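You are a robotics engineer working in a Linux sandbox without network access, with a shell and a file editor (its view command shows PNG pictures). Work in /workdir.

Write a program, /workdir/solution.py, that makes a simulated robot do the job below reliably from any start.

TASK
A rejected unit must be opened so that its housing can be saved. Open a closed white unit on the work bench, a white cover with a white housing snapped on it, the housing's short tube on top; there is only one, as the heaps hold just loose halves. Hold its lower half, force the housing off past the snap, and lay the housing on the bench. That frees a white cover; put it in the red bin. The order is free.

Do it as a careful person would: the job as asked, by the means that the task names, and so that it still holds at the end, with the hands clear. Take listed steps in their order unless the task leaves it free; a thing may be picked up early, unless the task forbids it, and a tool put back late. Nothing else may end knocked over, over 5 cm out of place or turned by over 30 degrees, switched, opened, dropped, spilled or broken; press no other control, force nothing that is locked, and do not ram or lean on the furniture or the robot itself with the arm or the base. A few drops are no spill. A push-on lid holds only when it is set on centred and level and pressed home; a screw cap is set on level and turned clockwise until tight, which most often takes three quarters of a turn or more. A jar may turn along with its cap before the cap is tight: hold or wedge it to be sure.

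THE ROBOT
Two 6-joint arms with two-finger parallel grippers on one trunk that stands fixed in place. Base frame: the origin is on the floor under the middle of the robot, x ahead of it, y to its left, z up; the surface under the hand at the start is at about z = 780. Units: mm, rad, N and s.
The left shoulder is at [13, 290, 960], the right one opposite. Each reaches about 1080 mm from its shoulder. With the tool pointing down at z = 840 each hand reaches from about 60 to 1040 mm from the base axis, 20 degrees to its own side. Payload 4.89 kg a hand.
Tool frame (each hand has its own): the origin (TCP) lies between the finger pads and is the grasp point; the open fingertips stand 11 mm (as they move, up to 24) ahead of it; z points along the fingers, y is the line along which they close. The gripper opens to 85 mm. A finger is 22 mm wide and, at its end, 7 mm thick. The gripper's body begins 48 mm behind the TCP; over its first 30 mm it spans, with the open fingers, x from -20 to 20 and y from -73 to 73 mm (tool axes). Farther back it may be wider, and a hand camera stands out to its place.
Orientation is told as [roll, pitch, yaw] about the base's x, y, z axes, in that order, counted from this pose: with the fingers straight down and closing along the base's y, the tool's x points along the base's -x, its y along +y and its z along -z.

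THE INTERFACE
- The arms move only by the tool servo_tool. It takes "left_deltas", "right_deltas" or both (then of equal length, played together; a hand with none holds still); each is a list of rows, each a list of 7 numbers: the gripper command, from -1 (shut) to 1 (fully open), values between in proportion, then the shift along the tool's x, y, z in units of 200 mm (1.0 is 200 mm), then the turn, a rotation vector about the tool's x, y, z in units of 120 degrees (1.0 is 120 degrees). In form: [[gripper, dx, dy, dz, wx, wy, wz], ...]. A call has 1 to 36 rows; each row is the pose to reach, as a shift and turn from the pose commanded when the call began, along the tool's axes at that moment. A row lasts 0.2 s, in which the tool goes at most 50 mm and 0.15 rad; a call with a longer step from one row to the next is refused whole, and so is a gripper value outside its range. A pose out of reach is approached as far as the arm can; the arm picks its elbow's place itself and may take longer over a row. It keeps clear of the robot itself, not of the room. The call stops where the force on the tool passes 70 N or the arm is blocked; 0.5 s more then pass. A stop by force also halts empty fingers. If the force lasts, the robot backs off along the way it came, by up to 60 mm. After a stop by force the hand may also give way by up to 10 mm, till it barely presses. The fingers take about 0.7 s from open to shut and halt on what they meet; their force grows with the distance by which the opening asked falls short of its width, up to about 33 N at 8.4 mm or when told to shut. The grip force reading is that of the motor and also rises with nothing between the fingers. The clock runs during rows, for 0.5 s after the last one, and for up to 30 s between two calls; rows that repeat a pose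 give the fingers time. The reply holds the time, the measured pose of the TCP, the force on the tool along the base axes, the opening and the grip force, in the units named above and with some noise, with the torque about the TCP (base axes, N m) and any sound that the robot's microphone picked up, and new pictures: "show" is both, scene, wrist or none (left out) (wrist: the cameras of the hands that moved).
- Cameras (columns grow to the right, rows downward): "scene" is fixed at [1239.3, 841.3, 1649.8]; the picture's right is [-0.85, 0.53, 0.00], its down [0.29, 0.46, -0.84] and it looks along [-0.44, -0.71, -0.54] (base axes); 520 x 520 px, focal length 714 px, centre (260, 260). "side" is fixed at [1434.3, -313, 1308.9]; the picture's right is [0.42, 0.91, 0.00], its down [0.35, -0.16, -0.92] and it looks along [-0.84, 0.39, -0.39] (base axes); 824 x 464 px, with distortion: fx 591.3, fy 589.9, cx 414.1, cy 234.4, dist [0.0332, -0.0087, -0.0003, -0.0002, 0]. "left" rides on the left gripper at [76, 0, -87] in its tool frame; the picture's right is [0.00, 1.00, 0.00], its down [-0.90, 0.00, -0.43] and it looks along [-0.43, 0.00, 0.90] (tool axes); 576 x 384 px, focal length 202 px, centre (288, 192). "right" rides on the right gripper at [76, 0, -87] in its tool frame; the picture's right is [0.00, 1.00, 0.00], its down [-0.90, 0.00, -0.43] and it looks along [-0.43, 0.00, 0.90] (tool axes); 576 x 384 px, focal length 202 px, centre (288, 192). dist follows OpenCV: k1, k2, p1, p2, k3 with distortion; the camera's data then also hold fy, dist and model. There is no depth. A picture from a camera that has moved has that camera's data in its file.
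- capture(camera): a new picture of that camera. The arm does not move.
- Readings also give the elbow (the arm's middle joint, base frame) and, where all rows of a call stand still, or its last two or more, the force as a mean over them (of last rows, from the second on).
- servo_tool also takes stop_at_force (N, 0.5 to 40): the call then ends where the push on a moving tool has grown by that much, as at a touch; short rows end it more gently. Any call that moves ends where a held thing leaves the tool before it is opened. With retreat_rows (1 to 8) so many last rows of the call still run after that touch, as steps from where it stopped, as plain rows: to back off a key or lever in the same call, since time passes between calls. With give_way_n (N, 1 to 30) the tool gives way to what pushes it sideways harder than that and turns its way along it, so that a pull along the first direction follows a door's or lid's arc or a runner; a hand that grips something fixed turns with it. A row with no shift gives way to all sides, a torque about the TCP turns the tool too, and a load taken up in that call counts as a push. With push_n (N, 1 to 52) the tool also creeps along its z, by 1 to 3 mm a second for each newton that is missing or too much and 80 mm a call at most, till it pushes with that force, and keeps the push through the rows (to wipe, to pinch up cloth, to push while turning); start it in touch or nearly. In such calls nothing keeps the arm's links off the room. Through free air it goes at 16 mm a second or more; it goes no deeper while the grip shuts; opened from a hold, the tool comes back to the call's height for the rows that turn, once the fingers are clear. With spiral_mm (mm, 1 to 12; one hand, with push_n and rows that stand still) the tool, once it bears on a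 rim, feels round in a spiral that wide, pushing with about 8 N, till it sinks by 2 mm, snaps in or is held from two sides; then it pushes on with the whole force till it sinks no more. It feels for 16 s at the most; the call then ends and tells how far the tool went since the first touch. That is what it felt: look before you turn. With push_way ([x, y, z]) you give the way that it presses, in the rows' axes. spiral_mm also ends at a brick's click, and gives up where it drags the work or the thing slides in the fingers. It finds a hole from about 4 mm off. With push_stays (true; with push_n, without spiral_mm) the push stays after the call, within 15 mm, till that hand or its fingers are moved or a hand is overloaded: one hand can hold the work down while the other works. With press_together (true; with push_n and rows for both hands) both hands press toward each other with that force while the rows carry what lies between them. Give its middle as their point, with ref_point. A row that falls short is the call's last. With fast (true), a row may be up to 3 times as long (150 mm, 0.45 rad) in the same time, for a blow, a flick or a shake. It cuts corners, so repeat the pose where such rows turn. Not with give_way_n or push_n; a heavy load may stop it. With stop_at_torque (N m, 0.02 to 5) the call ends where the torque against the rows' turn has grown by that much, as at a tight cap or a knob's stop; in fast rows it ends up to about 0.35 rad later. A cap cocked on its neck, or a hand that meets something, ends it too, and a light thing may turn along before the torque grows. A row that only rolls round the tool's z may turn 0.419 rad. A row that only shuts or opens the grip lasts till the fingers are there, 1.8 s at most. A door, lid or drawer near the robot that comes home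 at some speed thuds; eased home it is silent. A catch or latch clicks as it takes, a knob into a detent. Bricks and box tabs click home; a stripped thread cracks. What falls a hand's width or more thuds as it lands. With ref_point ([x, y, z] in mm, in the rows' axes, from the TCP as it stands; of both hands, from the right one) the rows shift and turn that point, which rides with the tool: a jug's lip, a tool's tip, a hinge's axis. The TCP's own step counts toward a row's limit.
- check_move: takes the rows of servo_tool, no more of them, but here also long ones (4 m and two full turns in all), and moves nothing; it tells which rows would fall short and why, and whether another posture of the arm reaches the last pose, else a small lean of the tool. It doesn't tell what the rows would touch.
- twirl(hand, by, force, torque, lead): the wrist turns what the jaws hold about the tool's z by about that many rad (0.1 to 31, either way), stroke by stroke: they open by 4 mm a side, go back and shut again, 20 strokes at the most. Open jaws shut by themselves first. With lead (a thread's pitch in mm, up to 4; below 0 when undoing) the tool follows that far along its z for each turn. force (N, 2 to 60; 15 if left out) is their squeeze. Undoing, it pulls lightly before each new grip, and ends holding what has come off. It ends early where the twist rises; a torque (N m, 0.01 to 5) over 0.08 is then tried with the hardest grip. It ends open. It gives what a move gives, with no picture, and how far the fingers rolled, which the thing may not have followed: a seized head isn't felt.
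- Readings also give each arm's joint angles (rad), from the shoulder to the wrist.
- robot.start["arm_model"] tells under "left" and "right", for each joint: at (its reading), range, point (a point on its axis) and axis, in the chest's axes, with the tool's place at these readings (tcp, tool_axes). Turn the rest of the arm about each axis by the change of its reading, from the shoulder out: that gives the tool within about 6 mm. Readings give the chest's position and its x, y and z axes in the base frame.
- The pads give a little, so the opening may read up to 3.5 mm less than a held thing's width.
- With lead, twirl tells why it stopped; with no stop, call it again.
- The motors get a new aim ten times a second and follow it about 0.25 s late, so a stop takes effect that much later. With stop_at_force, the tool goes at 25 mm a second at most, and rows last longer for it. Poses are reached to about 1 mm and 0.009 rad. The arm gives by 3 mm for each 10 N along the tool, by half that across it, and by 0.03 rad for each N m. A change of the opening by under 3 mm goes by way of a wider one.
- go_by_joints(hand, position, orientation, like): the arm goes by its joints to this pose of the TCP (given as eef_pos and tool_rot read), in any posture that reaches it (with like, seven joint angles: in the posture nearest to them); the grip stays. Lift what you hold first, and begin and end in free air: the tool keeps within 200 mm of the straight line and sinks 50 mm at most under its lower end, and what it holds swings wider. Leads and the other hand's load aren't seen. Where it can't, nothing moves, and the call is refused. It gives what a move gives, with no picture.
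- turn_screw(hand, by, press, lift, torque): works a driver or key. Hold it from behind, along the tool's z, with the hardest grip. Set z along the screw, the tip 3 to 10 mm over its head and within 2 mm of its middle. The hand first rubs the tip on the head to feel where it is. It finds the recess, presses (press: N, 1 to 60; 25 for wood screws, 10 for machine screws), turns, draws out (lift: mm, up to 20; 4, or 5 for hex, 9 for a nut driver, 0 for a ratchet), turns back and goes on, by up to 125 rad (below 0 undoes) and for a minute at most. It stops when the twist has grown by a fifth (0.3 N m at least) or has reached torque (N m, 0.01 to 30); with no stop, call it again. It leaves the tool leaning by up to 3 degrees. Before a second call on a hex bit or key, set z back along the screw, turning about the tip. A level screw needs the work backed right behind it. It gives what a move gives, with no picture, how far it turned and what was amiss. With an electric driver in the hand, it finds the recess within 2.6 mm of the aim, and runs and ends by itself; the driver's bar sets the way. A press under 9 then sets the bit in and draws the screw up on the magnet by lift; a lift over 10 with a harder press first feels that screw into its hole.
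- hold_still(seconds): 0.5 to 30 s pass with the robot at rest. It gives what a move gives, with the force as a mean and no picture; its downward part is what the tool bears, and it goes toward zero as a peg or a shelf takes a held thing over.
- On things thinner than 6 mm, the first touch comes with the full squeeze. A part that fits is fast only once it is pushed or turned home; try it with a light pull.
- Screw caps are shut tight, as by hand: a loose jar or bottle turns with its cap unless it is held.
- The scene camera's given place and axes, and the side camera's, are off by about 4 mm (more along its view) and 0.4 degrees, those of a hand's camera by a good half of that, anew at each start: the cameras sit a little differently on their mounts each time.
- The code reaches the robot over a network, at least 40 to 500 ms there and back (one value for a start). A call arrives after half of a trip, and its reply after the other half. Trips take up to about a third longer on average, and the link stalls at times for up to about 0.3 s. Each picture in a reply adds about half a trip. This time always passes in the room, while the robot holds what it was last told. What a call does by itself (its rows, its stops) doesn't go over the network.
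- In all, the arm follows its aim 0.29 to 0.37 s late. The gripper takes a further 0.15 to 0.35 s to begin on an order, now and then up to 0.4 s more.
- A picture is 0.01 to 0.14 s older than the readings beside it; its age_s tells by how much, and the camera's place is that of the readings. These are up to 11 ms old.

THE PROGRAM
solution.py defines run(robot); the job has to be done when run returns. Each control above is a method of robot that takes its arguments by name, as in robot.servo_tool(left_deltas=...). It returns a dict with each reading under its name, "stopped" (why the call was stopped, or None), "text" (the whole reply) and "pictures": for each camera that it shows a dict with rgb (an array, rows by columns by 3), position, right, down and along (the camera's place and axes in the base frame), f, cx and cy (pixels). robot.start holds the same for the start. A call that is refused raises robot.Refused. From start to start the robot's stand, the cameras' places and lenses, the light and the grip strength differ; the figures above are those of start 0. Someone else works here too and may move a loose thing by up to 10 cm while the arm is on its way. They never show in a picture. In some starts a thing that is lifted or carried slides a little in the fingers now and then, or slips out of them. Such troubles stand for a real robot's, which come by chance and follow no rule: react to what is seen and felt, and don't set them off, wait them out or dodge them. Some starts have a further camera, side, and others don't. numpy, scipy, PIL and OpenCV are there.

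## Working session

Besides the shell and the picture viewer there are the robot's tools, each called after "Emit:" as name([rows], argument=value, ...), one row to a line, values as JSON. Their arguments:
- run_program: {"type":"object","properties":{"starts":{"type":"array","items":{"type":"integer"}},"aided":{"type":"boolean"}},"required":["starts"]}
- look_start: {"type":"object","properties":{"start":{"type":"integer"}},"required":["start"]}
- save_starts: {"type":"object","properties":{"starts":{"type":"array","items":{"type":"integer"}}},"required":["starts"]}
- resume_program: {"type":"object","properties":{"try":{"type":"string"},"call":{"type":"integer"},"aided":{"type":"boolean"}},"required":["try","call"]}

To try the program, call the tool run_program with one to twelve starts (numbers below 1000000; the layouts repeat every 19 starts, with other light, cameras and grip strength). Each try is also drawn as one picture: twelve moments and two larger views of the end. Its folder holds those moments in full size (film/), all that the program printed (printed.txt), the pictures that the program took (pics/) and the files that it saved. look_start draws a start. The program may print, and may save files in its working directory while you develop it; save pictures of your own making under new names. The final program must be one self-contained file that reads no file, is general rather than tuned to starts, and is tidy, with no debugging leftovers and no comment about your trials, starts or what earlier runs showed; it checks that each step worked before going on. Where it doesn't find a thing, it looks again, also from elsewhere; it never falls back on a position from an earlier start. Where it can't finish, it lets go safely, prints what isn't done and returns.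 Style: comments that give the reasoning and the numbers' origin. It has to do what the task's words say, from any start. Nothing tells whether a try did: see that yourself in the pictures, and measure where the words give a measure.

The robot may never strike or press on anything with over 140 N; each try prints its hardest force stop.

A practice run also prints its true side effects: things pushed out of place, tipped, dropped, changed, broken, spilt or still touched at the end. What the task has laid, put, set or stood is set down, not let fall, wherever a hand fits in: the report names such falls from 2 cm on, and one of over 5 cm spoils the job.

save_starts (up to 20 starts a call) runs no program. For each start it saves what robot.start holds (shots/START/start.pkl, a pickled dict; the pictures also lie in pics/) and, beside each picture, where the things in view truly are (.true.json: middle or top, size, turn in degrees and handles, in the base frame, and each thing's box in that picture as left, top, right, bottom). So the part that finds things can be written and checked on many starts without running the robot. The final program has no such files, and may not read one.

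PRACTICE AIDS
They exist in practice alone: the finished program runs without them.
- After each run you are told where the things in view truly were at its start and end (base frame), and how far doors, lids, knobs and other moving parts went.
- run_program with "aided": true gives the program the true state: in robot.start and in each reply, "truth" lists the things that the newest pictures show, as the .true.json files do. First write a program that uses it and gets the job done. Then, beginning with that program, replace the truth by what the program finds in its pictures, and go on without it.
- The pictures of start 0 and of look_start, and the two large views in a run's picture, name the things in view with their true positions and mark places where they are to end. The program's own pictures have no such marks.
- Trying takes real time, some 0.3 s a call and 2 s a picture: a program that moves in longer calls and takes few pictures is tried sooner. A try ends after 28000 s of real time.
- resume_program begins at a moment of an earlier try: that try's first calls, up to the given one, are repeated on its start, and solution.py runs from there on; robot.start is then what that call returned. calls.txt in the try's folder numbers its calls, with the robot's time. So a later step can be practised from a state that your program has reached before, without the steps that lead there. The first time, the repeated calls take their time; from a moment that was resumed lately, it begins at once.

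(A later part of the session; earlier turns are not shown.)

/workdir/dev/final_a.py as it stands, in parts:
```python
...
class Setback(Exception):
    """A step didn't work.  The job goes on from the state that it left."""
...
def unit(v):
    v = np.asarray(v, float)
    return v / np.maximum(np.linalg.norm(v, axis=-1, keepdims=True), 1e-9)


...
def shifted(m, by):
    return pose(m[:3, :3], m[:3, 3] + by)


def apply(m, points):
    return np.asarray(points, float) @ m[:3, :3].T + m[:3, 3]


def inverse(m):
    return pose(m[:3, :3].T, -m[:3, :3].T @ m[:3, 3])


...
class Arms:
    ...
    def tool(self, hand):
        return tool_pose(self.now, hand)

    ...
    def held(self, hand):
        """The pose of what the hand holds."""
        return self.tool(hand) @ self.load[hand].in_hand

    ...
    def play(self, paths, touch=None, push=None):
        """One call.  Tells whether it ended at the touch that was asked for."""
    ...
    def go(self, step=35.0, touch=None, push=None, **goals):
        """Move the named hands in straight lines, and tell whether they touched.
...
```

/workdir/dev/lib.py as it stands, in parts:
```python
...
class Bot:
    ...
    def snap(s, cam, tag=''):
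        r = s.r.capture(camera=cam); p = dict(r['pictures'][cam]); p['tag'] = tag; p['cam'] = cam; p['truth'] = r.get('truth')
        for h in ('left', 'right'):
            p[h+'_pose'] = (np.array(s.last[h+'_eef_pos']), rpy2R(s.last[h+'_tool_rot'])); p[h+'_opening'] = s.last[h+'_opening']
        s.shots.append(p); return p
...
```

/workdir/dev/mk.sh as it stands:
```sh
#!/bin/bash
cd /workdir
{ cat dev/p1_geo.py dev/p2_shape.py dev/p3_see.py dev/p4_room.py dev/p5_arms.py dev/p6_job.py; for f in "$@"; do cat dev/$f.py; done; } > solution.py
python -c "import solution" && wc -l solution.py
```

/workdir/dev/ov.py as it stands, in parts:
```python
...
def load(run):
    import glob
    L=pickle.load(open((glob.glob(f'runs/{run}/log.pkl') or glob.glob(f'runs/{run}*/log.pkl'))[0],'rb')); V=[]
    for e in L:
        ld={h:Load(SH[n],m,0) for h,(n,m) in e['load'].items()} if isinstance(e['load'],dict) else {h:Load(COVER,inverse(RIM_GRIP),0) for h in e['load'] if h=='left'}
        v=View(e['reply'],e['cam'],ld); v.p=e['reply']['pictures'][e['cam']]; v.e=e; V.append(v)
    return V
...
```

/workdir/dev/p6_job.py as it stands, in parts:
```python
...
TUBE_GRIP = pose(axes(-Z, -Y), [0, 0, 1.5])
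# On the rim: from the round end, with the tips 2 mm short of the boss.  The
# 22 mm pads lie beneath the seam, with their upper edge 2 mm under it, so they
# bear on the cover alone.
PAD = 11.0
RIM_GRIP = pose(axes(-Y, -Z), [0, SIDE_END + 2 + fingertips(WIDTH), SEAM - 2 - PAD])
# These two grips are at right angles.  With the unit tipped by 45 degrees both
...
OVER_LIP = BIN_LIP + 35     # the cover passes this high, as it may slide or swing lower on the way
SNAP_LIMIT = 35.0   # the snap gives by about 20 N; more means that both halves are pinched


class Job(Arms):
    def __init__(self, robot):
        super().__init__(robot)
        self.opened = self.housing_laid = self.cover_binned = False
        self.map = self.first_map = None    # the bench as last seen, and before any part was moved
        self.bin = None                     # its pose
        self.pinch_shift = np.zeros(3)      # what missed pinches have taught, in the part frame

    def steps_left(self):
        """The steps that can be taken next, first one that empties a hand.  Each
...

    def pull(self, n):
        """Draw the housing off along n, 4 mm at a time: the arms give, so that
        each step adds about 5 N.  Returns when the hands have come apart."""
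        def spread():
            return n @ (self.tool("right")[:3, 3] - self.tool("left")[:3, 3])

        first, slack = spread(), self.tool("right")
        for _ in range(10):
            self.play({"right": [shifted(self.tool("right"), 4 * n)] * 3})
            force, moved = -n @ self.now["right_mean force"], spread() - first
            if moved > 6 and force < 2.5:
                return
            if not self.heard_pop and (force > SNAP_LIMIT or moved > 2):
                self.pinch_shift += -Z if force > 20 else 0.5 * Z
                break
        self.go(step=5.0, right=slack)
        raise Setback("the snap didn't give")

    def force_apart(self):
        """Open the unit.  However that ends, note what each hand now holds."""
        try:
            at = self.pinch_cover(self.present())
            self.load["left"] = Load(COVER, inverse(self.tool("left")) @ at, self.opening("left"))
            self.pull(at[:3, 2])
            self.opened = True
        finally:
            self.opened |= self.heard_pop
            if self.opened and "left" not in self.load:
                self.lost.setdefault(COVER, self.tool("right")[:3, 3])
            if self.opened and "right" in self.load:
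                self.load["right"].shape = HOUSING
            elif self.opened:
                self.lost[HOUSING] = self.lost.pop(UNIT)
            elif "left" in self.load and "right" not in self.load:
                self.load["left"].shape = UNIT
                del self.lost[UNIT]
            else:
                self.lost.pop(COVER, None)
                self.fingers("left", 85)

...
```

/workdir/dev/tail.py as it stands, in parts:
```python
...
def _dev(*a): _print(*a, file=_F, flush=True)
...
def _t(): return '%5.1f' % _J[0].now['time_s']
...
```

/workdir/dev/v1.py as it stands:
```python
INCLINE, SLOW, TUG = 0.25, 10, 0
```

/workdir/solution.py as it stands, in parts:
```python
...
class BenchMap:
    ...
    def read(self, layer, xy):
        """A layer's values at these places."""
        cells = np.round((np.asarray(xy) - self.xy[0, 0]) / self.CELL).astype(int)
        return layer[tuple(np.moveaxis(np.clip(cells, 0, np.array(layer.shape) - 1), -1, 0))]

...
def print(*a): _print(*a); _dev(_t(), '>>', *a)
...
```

Emit:
run_program(starts=[110,113,46], aided=true)

```text
start 110: the program ran to its end; ended at 407 s after 222 calls; force stops 0; side effects: belt cover is still touched; belt housing is still touched; picture: runs/038_start110/film.png
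truly, at the start (base frame, mm): plastic cover middle [541.0, -157.0, 789.0], turned -89.0 degrees; reject bin middle [850.0, 115.0, 842.0], turned -90.0 degrees; spray bottle trigger middle [720.0, -353.0, 1005.0], turned to -0.0 degrees (shut 0.0, open 20.0); plastic housing middle [545.0, -147.0, 814.0], turned -89.0 degrees; spray bottle middle [720.0, -390.0, 915.0], turned -90.0 degrees; plastic cover middle [755.0, 367.0, 805.0], turned -71.0 degrees; plastic cover middle [800.0, 366.0, 809.0], turned -25.0 degrees; plastic cover middle [831.0, 435.0, 854.0], turned 115.0 degrees; plastic cover middle [774.0, 431.0, 802.0], turned -127.0 degrees; ink pad middle [729.0, -250.0, 784.0], turned -90.0 degrees
truly, at the end (base frame, mm): plastic cover middle [504.0, 9.0, 836.0], turned -91.0 degrees; reject bin middle [850.0, 115.0, 842.0], turned -90.0 degrees; plastic housing middle [504.0, -5.0, 860.0], turned -91.0 degrees; empty tape core middle [680.0, 0.0, 785.0], turned -90.0 degrees; lot card middle [735.0, -105.0, 781.0], turned -87.0 degrees; rubber stamp middle [800.0, -10.0, 819.0], turned -90.0 degrees; ink pad middle [729.0, -250.0, 784.0], turned -90.0 degrees; ink pad lid middle [803.0, -250.0, 783.0], turned to -0.0 degrees (shut 180.0, open 0.0); spray bottle trigger middle [720.0, -353.0, 1005.0], turned to -0.0 degrees (shut 0.0, open 20.0); spray bottle middle [720.0, -390.0, 915.0], turned -90.0 degrees; plastic cover middle [755.0, 367.0, 805.0], turned -71.0 degrees
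truly, parts that move: spray bottle trigger turns from 0 (shut) to 20 (open) degrees: -0 at the start, -0 to -0 on the way, -0 at the end; ink pad lid turns from 180 (shut) to 0 (open) degrees: -0 at the start, -0 to -0 on the way, -0 at the end
Setback: the cover slipped out of the left hand
Setback: the cover slipped out of the left hand
Setback: the cover slipped out of the left hand
Setback: the unit sits badly in the fingers; taking it afresh
Setback: the cover slipped out of the left hand
Setback: the cover slipped out of the left hand

start 113: the program ran to its end; ended at 101 s after 65 calls; force stops 0; side effects: belt cover is still touched; belt housing is still touched; picture: runs/038_start113/film.png
truly, at the start (base frame, mm): plastic cover middle [541.0, -157.0, 789.0], turned -89.0 degrees; reject bin middle [850.0, 115.0, 842.0], turned -90.0 degrees; spray bottle trigger middle [720.0, -353.0, 1005.0], turned to -0.0 degrees (shut 0.0, open 20.0); plastic housing middle [545.0, -147.0, 814.0], turned -89.0 degrees; spray bottle middle [720.0, -390.0, 915.0], turned -90.0 degrees; plastic cover middle [755.0, 367.0, 805.0], turned -71.0 degrees; ink pad middle [729.0, -250.0, 784.0], turned -90.0 degrees; plastic cover middle [800.0, 366.0, 809.0], turned -25.0 degrees; plastic cover middle [831.0, 435.0, 854.0], turned 115.0 degrees; plastic cover middle [774.0, 431.0, 802.0], turned -127.0 degrees; black pawl middle [829.0, 257.0, 782.0], turned -14.0 degrees; lot card middle [735.0, -105.0, 781.0], turned -87.0 degrees; black pawl middle [836.0, 283.0, 786.0], turned -158.0 degrees; black pawl middle [835.0, 271.0, 784.0], turned -79.0 degrees; black pawl middle [844.0, 259.0, 786.0], turned -135.0 degrees; empty tape core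 middle [680.0, 0.0, 785.0], turned -90.0 degrees
truly, at the end (base frame, mm): plastic cover middle [505.0, 4.0, 831.0], turned -87.0 degrees; reject bin middle [850.0, 115.0, 842.0], turned -90.0 degrees; plastic housing middle [505.0, -16.0, 865.0], turned -87.0 degrees; empty tape core middle [680.0, 0.0, 785.0], turned -90.0 degrees; lot card middle [735.0, -105.0, 781.0], turned -87.0 degrees; rubber stamp middle [800.0, -10.0, 819.0], turned -90.0 degrees; ink pad middle [729.0, -250.0, 784.0], turned -90.0 degrees; ink pad lid middle [803.0, -250.0, 783.0], turned to -0.0 degrees (shut 180.0, open 0.0); black pawl middle [829.0, 257.0, 782.0], turned -14.0 degrees; spray bottle trigger middle [720.0, -353.0, 1005.0], turned to -0.0 degrees (shut 0.0, open 20.0); black pawl middle [844.0, 259.0, 786.0], turned -135.0 degrees; black pawl middle [835.0, 271.0, 784.0], turned -79.0 degrees; spray bottle middle [720.0, -390.0, 915.0], turned -90.0 degrees; black pawl middle [836.0, 283.0, 786.0], turned -158.0 degrees; plastic cover middle [755.0, 367.0, 805.0], turned -71.0 degrees; black pawl middle [848.0, 275.0, 782.0], turned -97.0 degrees
truly, parts that move: spray bottle trigger turns from 0 (shut) to 20 (open) degrees: -0 at the start, -0 to -0 on the way, -0 at the end; ink pad lid turns from 180 (shut) to 0 (open) degrees: -0 at the start, -0 to -0 on the way, -0 at the end
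Setback: the cover slipped out of the left hand

start 46: the program ran to its end; ended at 250 s after 163 calls; force stops 0; side effects: belt cover is still touched; belt housing is still touched; picture: runs/038_start46/film.png
truly, at the start (base frame, mm): plastic cover middle [541.0, -157.0, 789.0], turned -89.0 degrees; reject bin middle [850.0, 115.0, 842.0], turned -90.0 degrees; spray bottle trigger middle [720.0, -353.0, 1005.0], turned to -0.0 degrees (shut 0.0, open 20.0); plastic housing middle [545.0, -147.0, 814.0], turned -89.0 degrees; spray bottle middle [720.0, -390.0, 915.0], turned -90.0 degrees; ink pad middle [729.0, -250.0, 784.0], turned -90.0 degrees
truly, at the end (base frame, mm): plastic cover middle [508.0, 12.0, 835.0], turned -83.0 degrees; reject bin middle [850.0, 115.0, 842.0], turned -90.0 degrees; plastic housing middle [507.0, -2.0, 859.0], turned -83.0 degrees; empty tape core middle [680.0, 0.0, 785.0], turned -90.0 degrees; lot card middle [735.0, -105.0, 781.0], turned -87.0 degrees; rubber stamp middle [800.0, -10.0, 819.0], turned -90.0 degrees; ink pad middle [729.0, -250.0, 784.0], turned -90.0 degrees; ink pad lid middle [803.0, -250.0, 783.0], turned to -0.0 degrees (shut 180.0, open 0.0); black pawl middle [829.0, 257.0, 782.0], turned -14.0 degrees; black pawl middle [840.0, 245.0, 788.0], turned -120.0 degrees; black pawl middle [851.0, 235.0, 786.0], turned -125.0 degrees; black pawl middle [844.0, 259.0, 786.0], turned -135.0 degrees; black pawl middle [835.0, 271.0, 784.0], turned -79.0 degrees; black pawl middle [863.0, 231.0, 785.0], turned -113.0 degrees; black pawl middle [853.0, 248.0, 782.0], turned 84.0 degrees; spray bottle trigger middle [720.0, -353.0, 1005.0], turned to -0.0 degrees (shut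 0.0, open 20.0)
truly, parts that move: spray bottle trigger turns from 0 (shut) to 20 (open) degrees: -0 at the start, -0 to -0 on the way, -0 at the end; ink pad lid turns from 180 (shut) to 0 (open) degrees: -0 at the start, -0 to -0 on the way, -0 at the end
Setback: the cover slipped out of the left hand
Setback: the cover slipped out of the left hand
Setback: the unit sits badly in the fingers; taking it afresh
Setback: the cover slipped out of the left hand
```

```bash
cd /workdir; for s in 110 113 46; do echo "== $s"; grep -E ' F |miss|>>|lost' runs/038_start$s/dev.txt | cut -c1-170 | head -18; done
```

```text
== 110
 66.2 miss 1.7 tcp [ -0.    9.  -48.4]
 66.2 start F [0.3 0.2 0.2] rel [ 0.2 -1.1  0.9] 63.6 25.7 21.2 21.0 None
 66.2 before  F  plastic cover [-4.6  0.1 18.4]
 66.2 before  F  plastic housing [ 2.2  0.5 18. ]
 68.4 pull F [-0.2  1.1  6.1] rel [-0.  -1.1  1.1] 63.6 25.7 20.5 21.3 None
 70.0 pull F [-1.3  1.2 11. ] rel [-0.  -1.2  1.1] 63.6 25.7 21.0 20.8 None
 71.7 pull F [-2.2  1.  11.9] rel [ 0.  -1.3  1.1] 63.6 25.7 20.4 21.5 None
 73.3 pull F [-2.6  2.6 13. ] rel [ 0.  -1.8  1. ] 63.6 25.7 20.4 20.6 None
 75.0 pull F [-3.3  2.8 14.6] rel [-0.1 -1.6  1.4] 63.6 25.7 20.6 20.7 None
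 76.6 pull F [-3.1  2.2 15.1] rel [-0.1 -1.6  1.4] 63.6 25.7 20.5 21.1 None
 78.3 pull F [-3.4  3.5 14.8] rel [-0.4 -1.1  3.6] 63.6 25.7 20.8 20.3 None
 79.9 pull F [-2.5  2.5 14.7] rel [-0.3 -1.3  4.1] 63.6 25.7 20.4 21.1 None
 81.3 lost {'cover': array([523.8,  12.5, 829.1])} stopped in row 3 (left hand): the held thing left the tool; the commanded pose is now the measured one
 83.8 >> Setback: the cover slipped out of the left hand
121.0 miss 0.6 tcp [ -0.1   9.7 -47.8]
121.0 start F [0.5 0.3 0.2] rel [1.6 2.2 5.7] 64.1 24.8 20.8 20.5 None
121.0 before  F  plastic cover [-4.3 -0.2 17.3]
121.0 before  F  plastic housing [ 0.5 -0.6 23.9]
== 113
 55.4 miss 4.9 tcp [  0.9   9.7 -48.7]
 55.4 start F [1.1 1.1 1. ] rel [ 0.8 -3.1  2.1] 63.9 25.3 20.5 21.0 None
 55.4 before  F  plastic cover [-4.4 -0.5 21.9]
 55.4 before  F  plastic housing [ 4.1  0.4 18.9]
 56.9 pull F [2.3 1.6 5.3] rel [ 0.9 -3.3  1.9] 63.9 25.3 21.2 20.7 None
 58.2 pull F [ 1.8  1.9 11.5] rel [ 0.5 -3.1  1.9] 63.9 25.3 21.2 20.7 None
 59.5 pull F [ 1.   1.2 13.3] rel [ 0.3 -3.1  1.9] 63.9 25.3 21.2 20.8 None
 60.8 pull F [ 0.1  1.8 14.9] rel [ 0.9 -3.3  2. ] 63.9 25.3 20.9 21.1 None
 62.1 pull F [-0.8  2.3 15.7] rel [ 1.  -3.2  2.1] 63.9 25.3 20.3 20.7 None
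 64.0 lost {'cover': array([519.5,  15.4, 829.4])} None
 66.2 >> Setback: the cover slipped out of the left hand
 92.9 miss 4.8 tcp [  0.8   9.5 -47.6]
 92.9 start F [0.7 1.3 1. ] rel [ 1.7 -4.   2.9] 64.0 25.5 20.3 21.3 None
 92.9 before  F  plastic cover [-4.5 -0.1 22.2]
 92.9 before  F  plastic housing [ 4.9 -0.2 20.7]
 94.4 pull F [-0.3  1.8  6.2] rel [ 1.6 -4.1  2.8] 64.0 25.5 21.0 20.4 None
 95.7 pull F [-1.5  3.9 11.2] rel [ 1.7 -4.3  2.7] 64.0 25.5 21.0 20.4 None
 97.0 pull F [-2.6  3.6 12.1] rel [ 1.6 -4.4  2.6] 64.0 25.5 20.8 20.7 None
== 46
 55.5 miss -1.3 tcp [ -0.6   9.3 -47.7]
 55.5 start F [-2.4  0.6  0.2] rel [ 0.2 -0.3  0.4] 64.0 25.7 20.7 21.9 None
 55.5 before  F  plastic cover [-4.5  0.5 16. ]
 55.5 before  F  plastic housing [ 1.2  0.2 17.7]
 56.9 pull F [-4.1  0.8  5.1] rel [ 0.1 -0.5  0.4] 64.0 25.7 20.3 20.3 None
 58.2 pull F [-5.4  1.5  9.5] rel [ 0.  -0.4  0.7] 64.0 25.7 20.6 20.5 None
 59.6 pull F [-5.4  1.8 11.1] rel [ 0.  -0.5  0.6] 64.0 25.7 20.7 20.7 None
 60.9 pull F [-5.   2.7 12.4] rel [ 0.2 -0.5  0.9] 64.0 25.7 20.2 21.1 None
 62.2 pull F [-5.6  3.4 13.2] rel [-0.  -0.6  1.1] 64.0 25.7 20.6 20.9 None
 63.5 pull F [-5.   3.1 14.1] rel [-0.2 -0.5  1.5] 64.0 25.7 20.6 21.1 None
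 64.9 pull F [-4.8  3.5 14.3] rel [-0.1 -0.2  2.2] 64.0 25.7 20.7 21.6 None
 66.2 pull F [-4.9  4.1 14.4] rel [-0.1 -0.3  2.3] 64.0 25.7 20.8 20.5 None
 67.5 pull F [-6.6  3.4 14. ] rel [-0.3  0.1  3.7] 64.0 25.7 20.7 20.5 None
 69.4 lost {'cover': array([532.7,  10.5, 830.3])} stopped in row 3 (left hand): the held thing left the tool; the commanded pose is now the measured one
 71.5 >> Setback: the cover slipped out of the left hand
 99.5 miss -1.3 tcp [ -0.3   9.2 -47.8]
 99.5 start F [-2.1  0.7  0.1] rel [0.4 0.3 7. ] 64.2 24.9 21.1 21.2 None
 99.5 before  F  plastic cover [-4.8  0.4 14.9]
```

```bash
cd /workdir; cat > dev/exp5.py <<'EOF'


def _pull(self, n):
    at = self.held("left")
    R = at[:3, :3].T
    def log(tag):
        s = self.now
        rel = inverse(self.tool("left") @ inverse(RIM_GRIP)) @ self.tool("right") @ inverse(TUBE_GRIP)
        _dev(_t(), tag, 'F', -R @ s.get('right_mean force', s['right_ft_force']), 'rel', rel[:3, 3], s['left_opening'], s['right_opening'], s['left_grip_force'], s['right_grip_force'], s.get('heard'))
    def truth(tag):
        c = self.robot.capture(camera='left')
        for t in c['truth']:
            m = np.array(t.get('centre', [0, 0, 0]))
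            if np.linalg.norm(m - self.tool('left')[:3, 3]) < 100:
                h = 'left' if 'cover' in t['name'] else 'right'
                _dev(_t(), tag, ' F ', t['name'], apply(inverse(self.tool(h)), m))
    log('start'); truth('before')
    way = unit(R.T @ [0, INCLINE, 1])
    try:
        for k in range(SLOW):
            if self.heard_pop: break
            self.play({"right": [shifted(self.tool("right"), (4 if k < 2 else 1) * way)] * 3}); log('pull')
        if TUG and not self.heard_pop:
            self.play({"right": [shifted(self.tool("right"), TUG * way)] * 3})
    finally:
        log('tug')
        truth('after')
        self.fingers = lambda *a: 0
        raise SystemExit
Job.pull = _pull
EOF
echo 'INCLINE, SLOW, TUG = 0, 2, 40' > dev/v1.py; dev/mk.sh tail exp5 v1
```

```text
1384 solution.py
```

Emit:
run_program(starts=[110,113,46], aided=true)

```text
start 110: the program ran to its end; ended at 72 s after 37 calls; force stops 0; side effects: belt cover is still touched; belt housing is still touched; picture: runs/039_start110/film.png
truly, at the start (base frame, mm): plastic cover middle [541.0, -157.0, 789.0], turned -89.0 degrees; reject bin middle [850.0, 115.0, 842.0], turned -90.0 degrees; spray bottle trigger middle [720.0, -353.0, 1005.0], turned to -0.0 degrees (shut 0.0, open 20.0); plastic housing middle [545.0, -147.0, 814.0], turned -89.0 degrees; spray bottle middle [720.0, -390.0, 915.0], turned -90.0 degrees; plastic cover middle [755.0, 367.0, 805.0], turned -71.0 degrees; plastic cover middle [800.0, 366.0, 809.0], turned -25.0 degrees; plastic cover middle [831.0, 435.0, 854.0], turned 115.0 degrees; plastic cover middle [774.0, 431.0, 802.0], turned -127.0 degrees; ink pad middle [729.0, -250.0, 784.0], turned -90.0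 degrees
truly, at the end (base frame, mm): plastic cover middle [528.0, 11.0, 837.0], turned -90.0 degrees; reject bin middle [850.0, 115.0, 842.0], turned -90.0 degrees; plastic housing middle [527.0, -33.0, 893.0], turned -90.0 degrees; empty tape core middle [680.0, 0.0, 785.0], turned -90.0 degrees; lot card middle [735.0, -105.0, 781.0], turned -87.0 degrees; rubber stamp middle [800.0, -10.0, 819.0], turned -90.0 degrees; ink pad middle [729.0, -250.0, 784.0], turned -90.0 degrees; ink pad lid middle [803.0, -250.0, 783.0], turned to -0.0 degrees (shut 180.0, open 0.0); spray bottle trigger middle [720.0, -353.0, 1005.0], turned to -0.0 degrees (shut 0.0, open 20.0); spray bottle middle [720.0, -390.0, 915.0], turned -90.0 degrees; plastic cover middle [755.0, 367.0, 805.0], turned -71.0 degrees; open plastic bag middle [897.0, 255.0, 794.0]; plastic cover middle [800.0, 366.0, 809.0], turned -25.0 degrees
truly, parts that move: spray bottle trigger turns from 0 (shut) to 20 (open) degrees: -0 at the start, -0 to -0 on the way, -0 at the end; ink pad lid turns from 180 (shut) to 0 (open) degrees: -0 at the start, -0 to -0 on the way, -0 at the end

start 113: the program ran to its end; ended at 57 s after 35 calls; force stops 0; side effects: belt cover is still touched; belt housing is still touched; picture: runs/039_start113/film.png
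truly, at the start (base frame, mm): plastic cover middle [541.0, -157.0, 789.0], turned -89.0 degrees; reject bin middle [850.0, 115.0, 842.0], turned -90.0 degrees; spray bottle trigger middle [720.0, -353.0, 1005.0], turned to -0.0 degrees (shut 0.0, open 20.0); plastic housing middle [545.0, -147.0, 814.0], turned -89.0 degrees; spray bottle middle [720.0, -390.0, 915.0], turned -90.0 degrees; plastic cover middle [755.0, 367.0, 805.0], turned -71.0 degrees; ink pad middle [729.0, -250.0, 784.0], turned -90.0 degrees; plastic cover middle [800.0, 366.0, 809.0], turned -25.0 degrees; plastic cover middle [831.0, 435.0, 854.0], turned 115.0 degrees; plastic cover middle [774.0, 431.0, 802.0], turned -127.0 degrees; black pawl middle [829.0, 257.0, 782.0], turned -14.0 degrees; lot card middle [735.0, -105.0, 781.0], turned -87.0 degrees; black pawl middle [836.0, 283.0, 786.0], turned -158.0 degrees; black pawl middle [835.0, 271.0, 784.0], turned -79.0 degrees; black pawl middle [844.0, 259.0, 786.0], turned -135.0 degrees; empty tape core middle [680.0, 0.0, 785.0], turned -90.0 degrees
truly, at the end (base frame, mm): plastic cover middle [527.0, 12.0, 832.0], turned -88.0 degrees; reject bin middle [850.0, 115.0, 842.0], turned -90.0 degrees; plastic housing middle [530.0, -37.0, 887.0], turned -88.0 degrees; empty tape core middle [680.0, 0.0, 785.0], turned -90.0 degrees; lot card middle [735.0, -105.0, 781.0], turned -87.0 degrees; rubber stamp middle [800.0, -10.0, 819.0], turned -90.0 degrees; ink pad middle [729.0, -250.0, 784.0], turned -90.0 degrees; ink pad lid middle [803.0, -250.0, 783.0], turned to -0.0 degrees (shut 180.0, open 0.0); spray bottle trigger middle [720.0, -353.0, 1005.0], turned to -0.0 degrees (shut 0.0, open 20.0); black pawl middle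 [829.0, 257.0, 782.0], turned -14.0 degrees; black pawl middle [844.0, 259.0, 786.0], turned -135.0 degrees; spray bottle middle [720.0, -390.0, 915.0], turned -90.0 degrees; black pawl middle [835.0, 271.0, 784.0], turned -79.0 degrees; black pawl middle [836.0, 283.0, 786.0], turned -158.0 degrees; black pawl middle [848.0, 275.0, 782.0], turned -97.0 degrees; plastic cover middle [755.0, 367.0, 805.0], turned -71.0 degrees
truly, parts that move: spray bottle trigger turns from 0 (shut) to 20 (open) degrees: -0 at the start, -0 to -0 on the way, -0 at the end; ink pad lid turns from 180 (shut) to 0 (open) degrees: -0 at the start, -0 to -0 on the way, -0 at the end

start 46: the program ran to its end; ended at 60 s after 38 calls; force stops 0; side effects: belt cover is still touched; belt housing is still touched; picture: runs/039_start46/film.png
truly, at the start (base frame, mm): plastic cover middle [541.0, -157.0, 789.0], turned -89.0 degrees; reject bin middle [850.0, 115.0, 842.0], turned -90.0 degrees; spray bottle trigger middle [720.0, -353.0, 1005.0], turned to -0.0 degrees (shut 0.0, open 20.0); plastic housing middle [545.0, -147.0, 814.0], turned -89.0 degrees; spray bottle middle [720.0, -390.0, 915.0], turned -90.0 degrees; ink pad middle [729.0, -250.0, 784.0], turned -90.0 degrees
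truly, at the end (base frame, mm): plastic cover middle [532.0, 12.0, 835.0], turned -87.0 degrees; reject bin middle [850.0, 115.0, 842.0], turned -90.0 degrees; plastic housing middle [530.0, -29.0, 888.0], turned -87.0 degrees; empty tape core middle [680.0, 0.0, 785.0], turned -90.0 degrees; lot card middle [735.0, -105.0, 781.0], turned -87.0 degrees; rubber stamp middle [800.0, -10.0, 819.0], turned -90.0 degrees; ink pad middle [729.0, -250.0, 784.0], turned -90.0 degrees; ink pad lid middle [803.0, -250.0, 783.0], turned to -0.0 degrees (shut 180.0, open 0.0); spray bottle trigger middle [720.0, -353.0, 1005.0], turned to -0.0 degrees (shut 0.0, open 20.0); black pawl middle [829.0, 257.0, 782.0], turned -14.0 degrees; black pawl middle [840.0, 245.0, 788.0], turned -120.0 degrees; black pawl middle [851.0, 235.0, 786.0], turned -125.0 degrees; black pawl middle [844.0, 259.0, 786.0], turned -135.0 degrees; black pawl middle [835.0, 271.0, 784.0], turned -79.0 degrees; black pawl middle [863.0, 231.0, 785.0], turned -113.0 degrees; black pawl middle [853.0, 248.0, 782.0], turned 84.0 degrees
truly, parts that move: spray bottle trigger turns from 0 (shut) to 20 (open) degrees: -0 at the start, -0 to -0 on the way, -0 at the end; ink pad lid turns from 180 (shut) to 0 (open) degrees: -0 at the start, -0 to -0 on the way, -0 at the end
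```

```bash
cd /workdir; for s in 110 113 46; do echo "== $s"; grep -E ' F |miss|>>|lost' runs/039_start$s/dev.txt | cut -c1-170 | head -18; done
```

```text
== 110
 66.0 miss 1.2 tcp [ -0.1   9.  -46.7]
 66.0 start F [0.4 0.4 0.2] rel [ 0.1 -0.8 -0.6] 64.0 25.6 20.9 20.5 None
 66.0 before  F  plastic cover [-2.9  0.2 16.6]
 66.0 before  F  plastic housing [ 2.1  0.  18.4]
 68.2 pull F [-1.6 -0.2  6.3] rel [-0.  -0.7 -0.7] 64.0 25.6 20.6 21.0 None
 69.8 pull F [-2.3 -0.8 11.1] rel [ 0.2 -1.1 -0.4] 64.0 25.6 21.1 20.7 None
 71.5 tug F [ 0.8  0.4 -0.4] rel [-0.6  0.7 46.8] 64.0 25.6 20.7 20.7 pop
 71.5 after  F  plastic cover [-4.7  0.1 17.2]
 71.5 after  F  plastic housing [ 2.6  0.6 20. ]
== 113
 53.0 miss 5.2 tcp [  0.2   9.7 -47.3]
 53.0 start F [ 2.5  1.2 -0.4] rel [ 1.3 -3.7  1.2] 63.8 25.6 20.3 21.3 None
 53.0 before  F  plastic cover [-4.3 -0.5 22.2]
 53.0 before  F  plastic housing [ 4.1  0.6 19. ]
 54.5 pull F [3.7 0.7 3.8] rel [ 0.9 -3.8  1.3] 63.8 25.6 20.7 20.5 None
 55.8 pull F [2.1 0.5 9.3] rel [ 1.3 -3.9  1. ] 63.8 25.6 20.3 20.5 None
 57.2 tug F [ 0.3  0.7 -0.5] rel [ 4.8 -3.7 48.2] 63.8 25.6 20.8 20.9 pop
 57.2 after  F  plastic cover [-3.3 -0.5 22. ]
 57.2 after  F  plastic housing [ 5.   0.2 19.5]
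== 46
 55.6 miss -0.5 tcp [  0.1   8.7 -46.6]
 55.6 start F [-2.4  1.1  0.3] rel [-0.5 -2.2 -1.5] 64.1 25.2 21.0 20.4 None
 55.6 before  F  plastic cover [-3.4 -0.1 16.5]
 55.6 before  F  plastic housing [ 0.4  0.  16.8]
 57.0 pull F [-3.9  0.4  4.6] rel [-0.3 -2.1 -1.4] 64.1 25.2 20.5 20.8 None
 58.4 pull F [-5.1 -0.5 11.4] rel [ 0.  -2.7 -1.7] 64.1 25.2 20.9 20.7 None
 59.7 tug F [ 0.6  0.5 -0.4] rel [-1.1 -1.5 45.6] 64.1 25.2 20.1 20.6 pop
 59.7 after  F  plastic cover [-6.9 -0.4 16. ]
 59.7 after  F  plastic housing [ 1.6 -0.1 20.7]
```

```bash
cd /workdir; dev/mk.sh >/dev/null; cat > dev/holderr.py <<'EOF'
import pickle, glob, sys, re
sys.path.insert(0,'/workdir')
from solution import *
np.set_printoptions(precision=1, suppress=True, linewidth=200)
rows={}
for d in sorted(glob.glob('runs/02[2-9]_*')+glob.glob('runs/03[0-9]_*')):
    try: L=pickle.load(open(d+'/log.pkl','rb'))
    except Exception: continue
    txt=open(d+'/dev.txt').read()
    for a,b in zip(L,L[1:]):
        if a['cam']=='left' and b['cam']=='right' and a['load'].get('right',[None])[0]=='unit' and a['fits'] and a['reply'].get('truth'):
            at=a['fits'][0][1]
            c=[np.array(t['centre']) for t in a['reply']['truth'] if 'centre' in t and 'cover' in t['name'] and np.linalg.norm(np.array(t['centre'])-at[:3,3])<70]
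            if c and abs(at[2,2]-0.707)<0.08:
                rows.setdefault(d.split('start')[1],[]).append(apply(inverse(at),c[0]))
A=np.array([np.median(v,0) for v in rows.values()])
m=np.median(A,0); print(m, len(A))
for k,v in rows.items(): print(k, len(v), np.median(v,0)-m)
print(A.std(0), np.corrcoef(A.T)); p=np.polyfit(A[:,2],A[:,1],1); print(p, (A[:,1]-np.polyval(p,A[:,2])).std())
EOF
python dev/holderr.py
```

```text
[  0.3  -9.9 -42.5] 34
0 4 [-0.  -1.4  0.4]
1 13 [ 0.6  0.2 -0.6]
2 5 [-1.5 -0.7 -1. ]
3 11 [ 0.7  1.  -0.4]
4 4 [-1.1  0.8  1.9]
5 8 [-0.2 -0.2  2.9]
6 1 [-2.5 -0.9  0.8]
7 4 [ 0.3  0.7 -0.6]
8 2 [-2.2  1.7 -0.2]
9 2 [ 0.4 -1.7 -1.6]
13 2 [ 2.5  1.2 -1.5]
14 2 [-0.4  1.7  1.9]
15 2 [-0.1 -0.7  1.2]
10 1 [ 0.6 -1.8 -0. ]
26 2 [-0.4  0.3  1.8]
30 2 [ 2.3 -0.3 -0.9]
100 1 [-0.4  0.7 -1.6]
101 1 [ 0.1 -0.9 -0.9]
102 1 [ 2.8 -2.   2.1]
103 1 [ 0.4 -1.6  0.5]
104 1 [ 0.2  3.6 -0.5]
105 1 [ 0.3 -1.   1.5]
106 1 [ 1.4 -3.3  3.7]
107 1 [ 1.1  0.4 -0.3]
108 1 [-1.6 -0.4 -0.4]
109 3 [-1.2  1.4  0. ]
110 28 [-0.4  1.5 -0.9]
111 1 [0.  0.6 2.2]
112 1 [-2.1 -1.5  0.6]
113 33 [ 0.9 -1.7  3.3]
114 1 [0.3 0.8 3.3]
31 5 [-1.   1.7 -1.7]
46 10 [-2.4  3.1 -2.4]
50 4 [-2.5 -0.7  3.2]
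[1.3 1.5 1.6] [[ 1.  -0.3  0.1]
 [-0.3  1.  -0.4]
 [ 0.1 -0.4  1. ]]
[ -0.4 -25.5] 1.3646152164314147
```

```bash
cd /workdir; python - <<'EOF'
p='dev/p6_job.py'; s=open(p).read()
old=s[s.index('    def pull(self, n):'):s.index('    def force_apart(self):')]
new='''    def pull(self, n):
        """Draw the housing off along n, 4 mm at a time: the arms give, so that
        each step adds about 5 N.  Returns when the hands have come apart.
        A weak grip slides at 15 N, which is too little for a stiff snap.  For a
        moment it holds more, so after a slide the third step is a short tug."""
        def spread():
            return n @ (self.tool("right")[:3, 3] - self.tool("left")[:3, 3])

        first, slack = spread(), self.tool("right")
        tug, self.grip_slid = self.grip_slid, True      # also if a slip ends this pull
        for count in range(10):
            # Give way to side forces, which use up friction: two arms give 0.3 mm a newton.
            aside = 0.3 * np.cross(n, np.cross(self.now["right_mean force"], n))
            step = 40 if tug and count == 2 and not self.heard_pop else 4
            self.play({"right": [shifted(self.tool("right"), step * n + aside)] * 3})
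            force, moved = -n @ self.now["right_mean force"], spread() - first
            if moved > 6 and force < 2.5:
                return
            if not self.heard_pop and (force > SNAP_LIMIT or moved > 2):
                self.grip_slid = force < SNAP   # else the pads have been on both halves
                self.pinch_shift += 0.5 * Z if self.grip_slid else -Z
                break
        self.go(step=5.0, right=slack)
        raise Setback("the snap didn't give")

'''
s=s.replace(old,new)
s=s.replace('''SNAP_LIMIT = 35.0   # the snap gives by about 20 N; more means that both halves are pinched
''','''SNAP = 20.0         # the snap gives by this pull
SNAP_LIMIT = 35.0   # and is never pulled harder than this
''')
s=s.replace('''        self.pinch_shift = np.zeros(3)      # what missed pinches have taught, in the part frame
''','''        self.pinch_shift = np.zeros(3)      # what missed pinches have taught, in the part frame
        self.grip_slid = False              # in the last pull
''')
s=s.replace('''with their upper edge 2 mm under it, so they
# bear on the cover alone.''','''with their upper edge 1.5 mm under it, so they
# bear on the cover alone.''').replace("SEAM - 2 - PAD]","SEAM - 1.5 - PAD]")
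open(p,'w').write(s)
EOF
grep -n "1.5 mm under" -B2 -A4 dev/p6_job.py; dev/mk.sh tail
```

```text
8-TUBE_GRIP = pose(axes(-Z, -Y), [0, 0, 1.5])
9-# On the rim: from the round end, with the tips 2 mm short of the boss.  The
10:# 22 mm pads lie beneath the seam, with their upper edge 1.5 mm under it, so they
11-# bear on the cover alone.
12-PAD = 11.0
13-RIM_GRIP = pose(axes(-Y, -Z), [0, SIDE_END + 2 + fingertips(WIDTH), SEAM - 1.5 - PAD])
14-# These two grips are at right angles.  With the unit tipped by 45 degrees both
1362 solution.py
```

Emit:
run_program(starts=[110,113,46,31,108,5,50,109], aided=true)

```text
start 110: the program ran to its end; ended at 185 s after 96 calls; force stops 0; side effects: none; picture: runs/040_start110/film.png
truly, at the start (base frame, mm): plastic cover middle [541.0, -157.0, 789.0], turned -89.0 degrees; reject bin middle [850.0, 115.0, 842.0], turned -90.0 degrees; spray bottle trigger middle [720.0, -353.0, 1005.0], turned to -0.0 degrees (shut 0.0, open 20.0); plastic housing middle [545.0, -147.0, 814.0], turned -89.0 degrees; spray bottle middle [720.0, -390.0, 915.0], turned -90.0 degrees; plastic cover middle [755.0, 367.0, 805.0], turned -71.0 degrees; plastic cover middle [800.0, 366.0, 809.0], turned -25.0 degrees; plastic cover middle [831.0, 435.0, 854.0], turned 115.0 degrees; plastic cover middle [774.0, 431.0, 802.0], turned -127.0 degrees; ink pad middle [729.0, -250.0, 784.0], turned -90.0 degrees
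truly, at the end (base frame, mm): plastic cover middle [875.0, 112.0, 794.0], turned 84.0 degrees; reject bin middle [850.0, 115.0, 842.0], turned -90.0 degrees; spray bottle trigger middle [720.0, -353.0, 1005.0], turned to -0.0 degrees (shut 0.0, open 20.0); plastic housing middle [509.0, -110.0, 797.0], turned -92.0 degrees; spray bottle middle [720.0, -390.0, 915.0], turned -90.0 degrees
truly, parts that move: spray bottle trigger turns from 0 (shut) to 20 (open) degrees: -0 at the start, -0 to -0 on the way, -0 at the end; ink pad lid turns from 180 (shut) to 0 (open) degrees: -0 at the start, -0 to -0 on the way, -0 at the end
Setback: the snap didn't give
Done: housing on the bench, cover in the red bin.

start 113: the program ran to its end; ended at 158 s after 99 calls; force stops 0; side effects: none; picture: runs/040_start113/film.png
truly, at the start (base frame, mm): plastic cover middle [541.0, -157.0, 789.0], turned -89.0 degrees; reject bin middle [850.0, 115.0, 842.0], turned -90.0 degrees; spray bottle trigger middle [720.0, -353.0, 1005.0], turned to -0.0 degrees (shut 0.0, open 20.0); plastic housing middle [545.0, -147.0, 814.0], turned -89.0 degrees; spray bottle middle [720.0, -390.0, 915.0], turned -90.0 degrees; plastic cover middle [755.0, 367.0, 805.0], turned -71.0 degrees; ink pad middle [729.0, -250.0, 784.0], turned -90.0 degrees; plastic cover middle [800.0, 366.0, 809.0], turned -25.0 degrees; plastic cover middle [831.0, 435.0, 854.0], turned 115.0 degrees; plastic cover middle [774.0, 431.0, 802.0], turned -127.0 degrees; black pawl middle [829.0, 257.0, 782.0], turned -14.0 degrees; lot card middle [735.0, -105.0, 781.0], turned -87.0 degrees; black pawl middle [836.0, 283.0, 786.0], turned -158.0 degrees; black pawl middle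 [835.0, 271.0, 784.0], turned -79.0 degrees; black pawl middle [844.0, 259.0, 786.0], turned -135.0 degrees; empty tape core middle [680.0, 0.0, 785.0], turned -90.0 degrees
truly, at the end (base frame, mm): plastic cover middle [879.0, 116.0, 794.0], turned 86.0 degrees; reject bin middle [850.0, 115.0, 842.0], turned -90.0 degrees; spray bottle trigger middle [720.0, -353.0, 1005.0], turned to -0.0 degrees (shut 0.0, open 20.0); plastic housing middle [513.0, -117.0, 797.0], turned -89.0 degrees; spray bottle middle [720.0, -390.0, 915.0], turned -90.0 degrees
truly, parts that move: spray bottle trigger turns from 0 (shut) to 20 (open) degrees: -0 at the start, -0 to -0 on the way, -0 at the end; ink pad lid turns from 180 (shut) to 0 (open) degrees: -0 at the start, -0 to -0 on the way, -0 at the end
Setback: the snap didn't give
Done: housing on the bench, cover in the red bin.

start 46: the program ran to its end; ended at 383 s after 210 calls; force stops 0; side effects: none; picture: runs/040_start46/film.png
truly, at the start (base frame, mm): plastic cover middle [541.0, -157.0, 789.0], turned -89.0 degrees; reject bin middle [850.0, 115.0, 842.0], turned -90.0 degrees; spray bottle trigger middle [720.0, -353.0, 1005.0], turned to -0.0 degrees (shut 0.0, open 20.0); plastic housing middle [545.0, -147.0, 814.0], turned -89.0 degrees; spray bottle middle [720.0, -390.0, 915.0], turned -90.0 degrees; ink pad middle [729.0, -250.0, 784.0], turned -90.0 degrees
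truly, at the end (base frame, mm): plastic cover middle [494.0, 66.0, 816.0], turned 43.0 degrees; reject bin middle [850.0, 115.0, 842.0], turned -90.0 degrees; spray bottle trigger middle [720.0, -353.0, 1005.0], turned to -0.0 degrees (shut 0.0, open 20.0); plastic housing middle [480.0, 49.0, 800.0], turned 43.0 degrees; spray bottle middle [720.0, -390.0, 915.0], turned -90.0 degrees
truly, parts that move: spray bottle trigger turns from 0 (shut) to 20 (open) degrees: -0 at the start, -0 to -0 on the way, -0 at the end; ink pad lid turns from 180 (shut) to 0 (open) degrees: -0 at the start, -0 to -0 on the way, -0 at the end
Setback: the snap didn't give
Setback: the cover slipped out of the left hand
Setback: the unit slipped out of the right hand
Setback: the unit slipped out of the left hand
Setback: the unit is not to be seen
Setback: the unit is not to be seen
Setback: the unit is not to be seen
Setback: the unit is not to be seen
Setback: the unit is not to be seen
Setback: the unit is not to be seen
Setback: the unit is not to be seen
Setback: the unit is not to be seen
Not done: opening the unit, laying the housing on the bench, putting the cover in the red bin

start 31: the program ran to its end; ended at 225 s after 147 calls; force stops 0; side effects: none; picture: runs/040_start31/film.png
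truly, at the start (base frame, mm): plastic cover middle [591.0, -157.0, 789.0], turned -89.0 degrees; reject bin middle [900.0, 115.0, 842.0], turned -90.0 degrees; spray bottle trigger middle [770.0, -354.0, 1005.0], turned to -0.0 degrees (shut 0.0, open 20.0); plastic housing middle [595.0, -147.0, 814.0], turned -89.0 degrees
truly, at the end (base frame, mm): plastic cover middle [896.0, 105.0, 794.0], turned 90.0 degrees; reject bin middle [900.0, 115.0, 842.0], turned -90.0 degrees; spray bottle trigger middle [770.0, -354.0, 1005.0], turned to -0.0 degrees (shut 0.0, open 20.0); plastic housing middle [558.0, -112.0, 797.0], turned -91.0 degrees; spray bottle middle [770.0, -390.0, 915.0], turned -90.0 degrees
truly, parts that move: spray bottle trigger turns from 0 (shut) to 20 (open) degrees: -0 at the start, -0 to -0 on the way, -0 at the end; ink pad lid turns from 180 (shut) to 0 (open) degrees: -0 at the start, -0 to -0 on the way, -0 at the end
Setback: the snap didn't give
Setback: the cover slipped out of the left hand
Setback: the cover slipped out of the left hand
Setback: something is in the left hand's way
Done: housing on the bench, cover in the red bin.

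start 108: the program ran to its end; ended at 125 s after 74 calls; force stops 0; side effects: none; picture: runs/040_start108/film.png
truly, at the start (base frame, mm): plastic cover middle [541.0, -157.0, 789.0], turned -89.0 degrees; reject bin middle [850.0, 115.0, 842.0], turned -90.0 degrees; spray bottle trigger middle [720.0, -353.0, 1005.0], turned to -0.0 degrees (shut 0.0, open 20.0); plastic housing middle [545.0, -147.0, 814.0], turned -89.0 degrees; spray bottle middle [720.0, -390.0, 915.0], turned -90.0 degrees
truly, at the end (base frame, mm): plastic cover middle [872.0, 108.0, 794.0], turned 82.0 degrees; reject bin middle [850.0, 115.0, 842.0], turned -90.0 degrees; spray bottle trigger middle [720.0, -353.0, 1005.0], turned to -0.0 degrees (shut 0.0, open 20.0); plastic housing middle [531.0, -115.0, 797.0], turned -89.0 degrees; spray bottle middle [720.0, -390.0, 915.0], turned -90.0 degrees
truly, parts that move: spray bottle trigger turns from 0 (shut) to 20 (open) degrees: -0 at the start, -0 to -0 on the way, -0 at the end; ink pad lid turns from 180 (shut) to 0 (open) degrees: -0 at the start, -0 to -0 on the way, -0 at the end
Done: housing on the bench, cover in the red bin.

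start 5: the program ran to its end; ended at 228 s after 109 calls; force stops 0; side effects: none; picture: runs/040_start5/film.png
truly, at the start (base frame, mm): plastic cover middle [541.0, -157.0, 789.0], turned -89.0 degrees; reject bin middle [850.0, 115.0, 842.0], turned -90.0 degrees; spray bottle trigger middle [720.0, -353.0, 1005.0], turned to -0.0 degrees (shut 0.0, open 20.0); plastic housing middle [545.0, -147.0, 814.0], turned -89.0 degrees
truly, at the end (base frame, mm): plastic cover middle [871.0, 114.0, 794.0], turned 85.0 degrees; reject bin middle [850.0, 115.0, 842.0], turned -90.0 degrees; spray bottle trigger middle [720.0, -353.0, 1005.0], turned to -0.0 degrees (shut 0.0, open 20.0); plastic housing middle [476.0, -111.0, 797.0], turned -94.0 degrees; spray bottle middle [720.0, -390.0, 915.0], turned -90.0 degrees
truly, parts that move: spray bottle trigger turns from 0 (shut) to 20 (open) degrees: -0 at the start, -0 to -0 on the way, -0 at the end; ink pad lid turns from 180 (shut) to 0 (open) degrees: -0 at the start, -0 to -0 on the way, -0 at the end; top bench drawer unit drawer slides from 0 (shut) to 455 (open) mm: 0 at the start, 0 to 0 on the way, 0 at the end
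Setback: the unit sits badly in the fingers; taking it afresh
Done: housing on the bench, cover in the red bin.

start 50: the program ran to its end; ended at 137 s after 74 calls; force stops 0; side effects: none; picture: runs/040_start50/film.png
truly, at the start (base frame, mm): plastic cover middle [591.0, -157.0, 789.0], turned -89.0 degrees; reject bin middle [900.0, 115.0, 842.0], turned -90.0 degrees; spray bottle trigger middle [770.0, -354.0, 1005.0], turned to -0.0 degrees (shut 0.0, open 20.0); plastic housing middle [595.0, -147.0, 814.0], turned -89.0 degrees; empty tape core middle [730.0, 0.0, 785.0], turned -90.0 degrees
truly, at the end (base frame, mm): plastic cover middle [927.0, 111.0, 794.0], turned 83.0 degrees; reject bin middle [900.0, 115.0, 842.0], turned -90.0 degrees; spray bottle trigger middle [770.0, -354.0, 1005.0], turned to -0.0 degrees (shut 0.0, open 20.0); plastic housing middle [577.0, -114.0, 797.0], turned -89.0 degrees; spray bottle middle [770.0, -390.0, 915.0], turned -90.0 degrees
truly, parts that move: spray bottle trigger turns from 0 (shut) to 20 (open) degrees: -0 at the start, -0 to -0 on the way, -0 at the end; ink pad lid turns from 180 (shut) to 0 (open) degrees: -0 at the start, -0 to -0 on the way, -0 at the end; top bench drawer unit drawer slides from 0 (shut) to 455 (open) mm: 0 at the start, 0 to 0 on the way, 0 at the end
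Done: housing on the bench, cover in the red bin.

start 109: the program ran to its end; ended at 128 s after 75 calls; force stops 0; side effects: none; picture: runs/040_start109/film.png
truly, at the start (base frame, mm): plastic cover middle [591.0, -157.0, 789.0], turned -89.0 degrees; reject bin middle [900.0, 115.0, 842.0], turned -90.0 degrees; spray bottle trigger middle [770.0, -354.0, 1005.0], turned to -0.0 degrees (shut 0.0, open 20.0); spray bottle middle [770.0, -390.0, 915.0], turned -90.0 degrees; plastic housing middle [595.0, -147.0, 814.0], turned -89.0 degrees; ink pad middle [779.0, -250.0, 784.0], turned -90.0 degrees; ink pad lid middle [853.0, -250.0, 783.0], turned to -0.0 degrees (shut 180.0, open 0.0)
truly, at the end (base frame, mm): plastic cover middle [923.0, 110.0, 794.0], turned 86.0 degrees; reject bin middle [900.0, 115.0, 842.0], turned -90.0 degrees; spray bottle trigger middle [770.0, -354.0, 1005.0], turned to -0.0 degrees (shut 0.0, open 20.0); plastic housing middle [582.0, -111.0, 797.0], turned -90.0 degrees; spray bottle middle [770.0, -390.0, 915.0], turned -90.0 degrees
truly, parts that move: spray bottle trigger turns from 0 (shut) to 20 (open) degrees: -0 at the start, -0 to -0 on the way, -0 at the end; ink pad lid turns from 180 (shut) to 0 (open) degrees: -0 at the start, -0 to -0 on the way, -0 at the end; top bench drawer unit drawer slides from 0 (shut) to 455 (open) mm: 0 at the start, 0 to 0 on the way, 0 at the end
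Done: housing on the bench, cover in the red bin.
```

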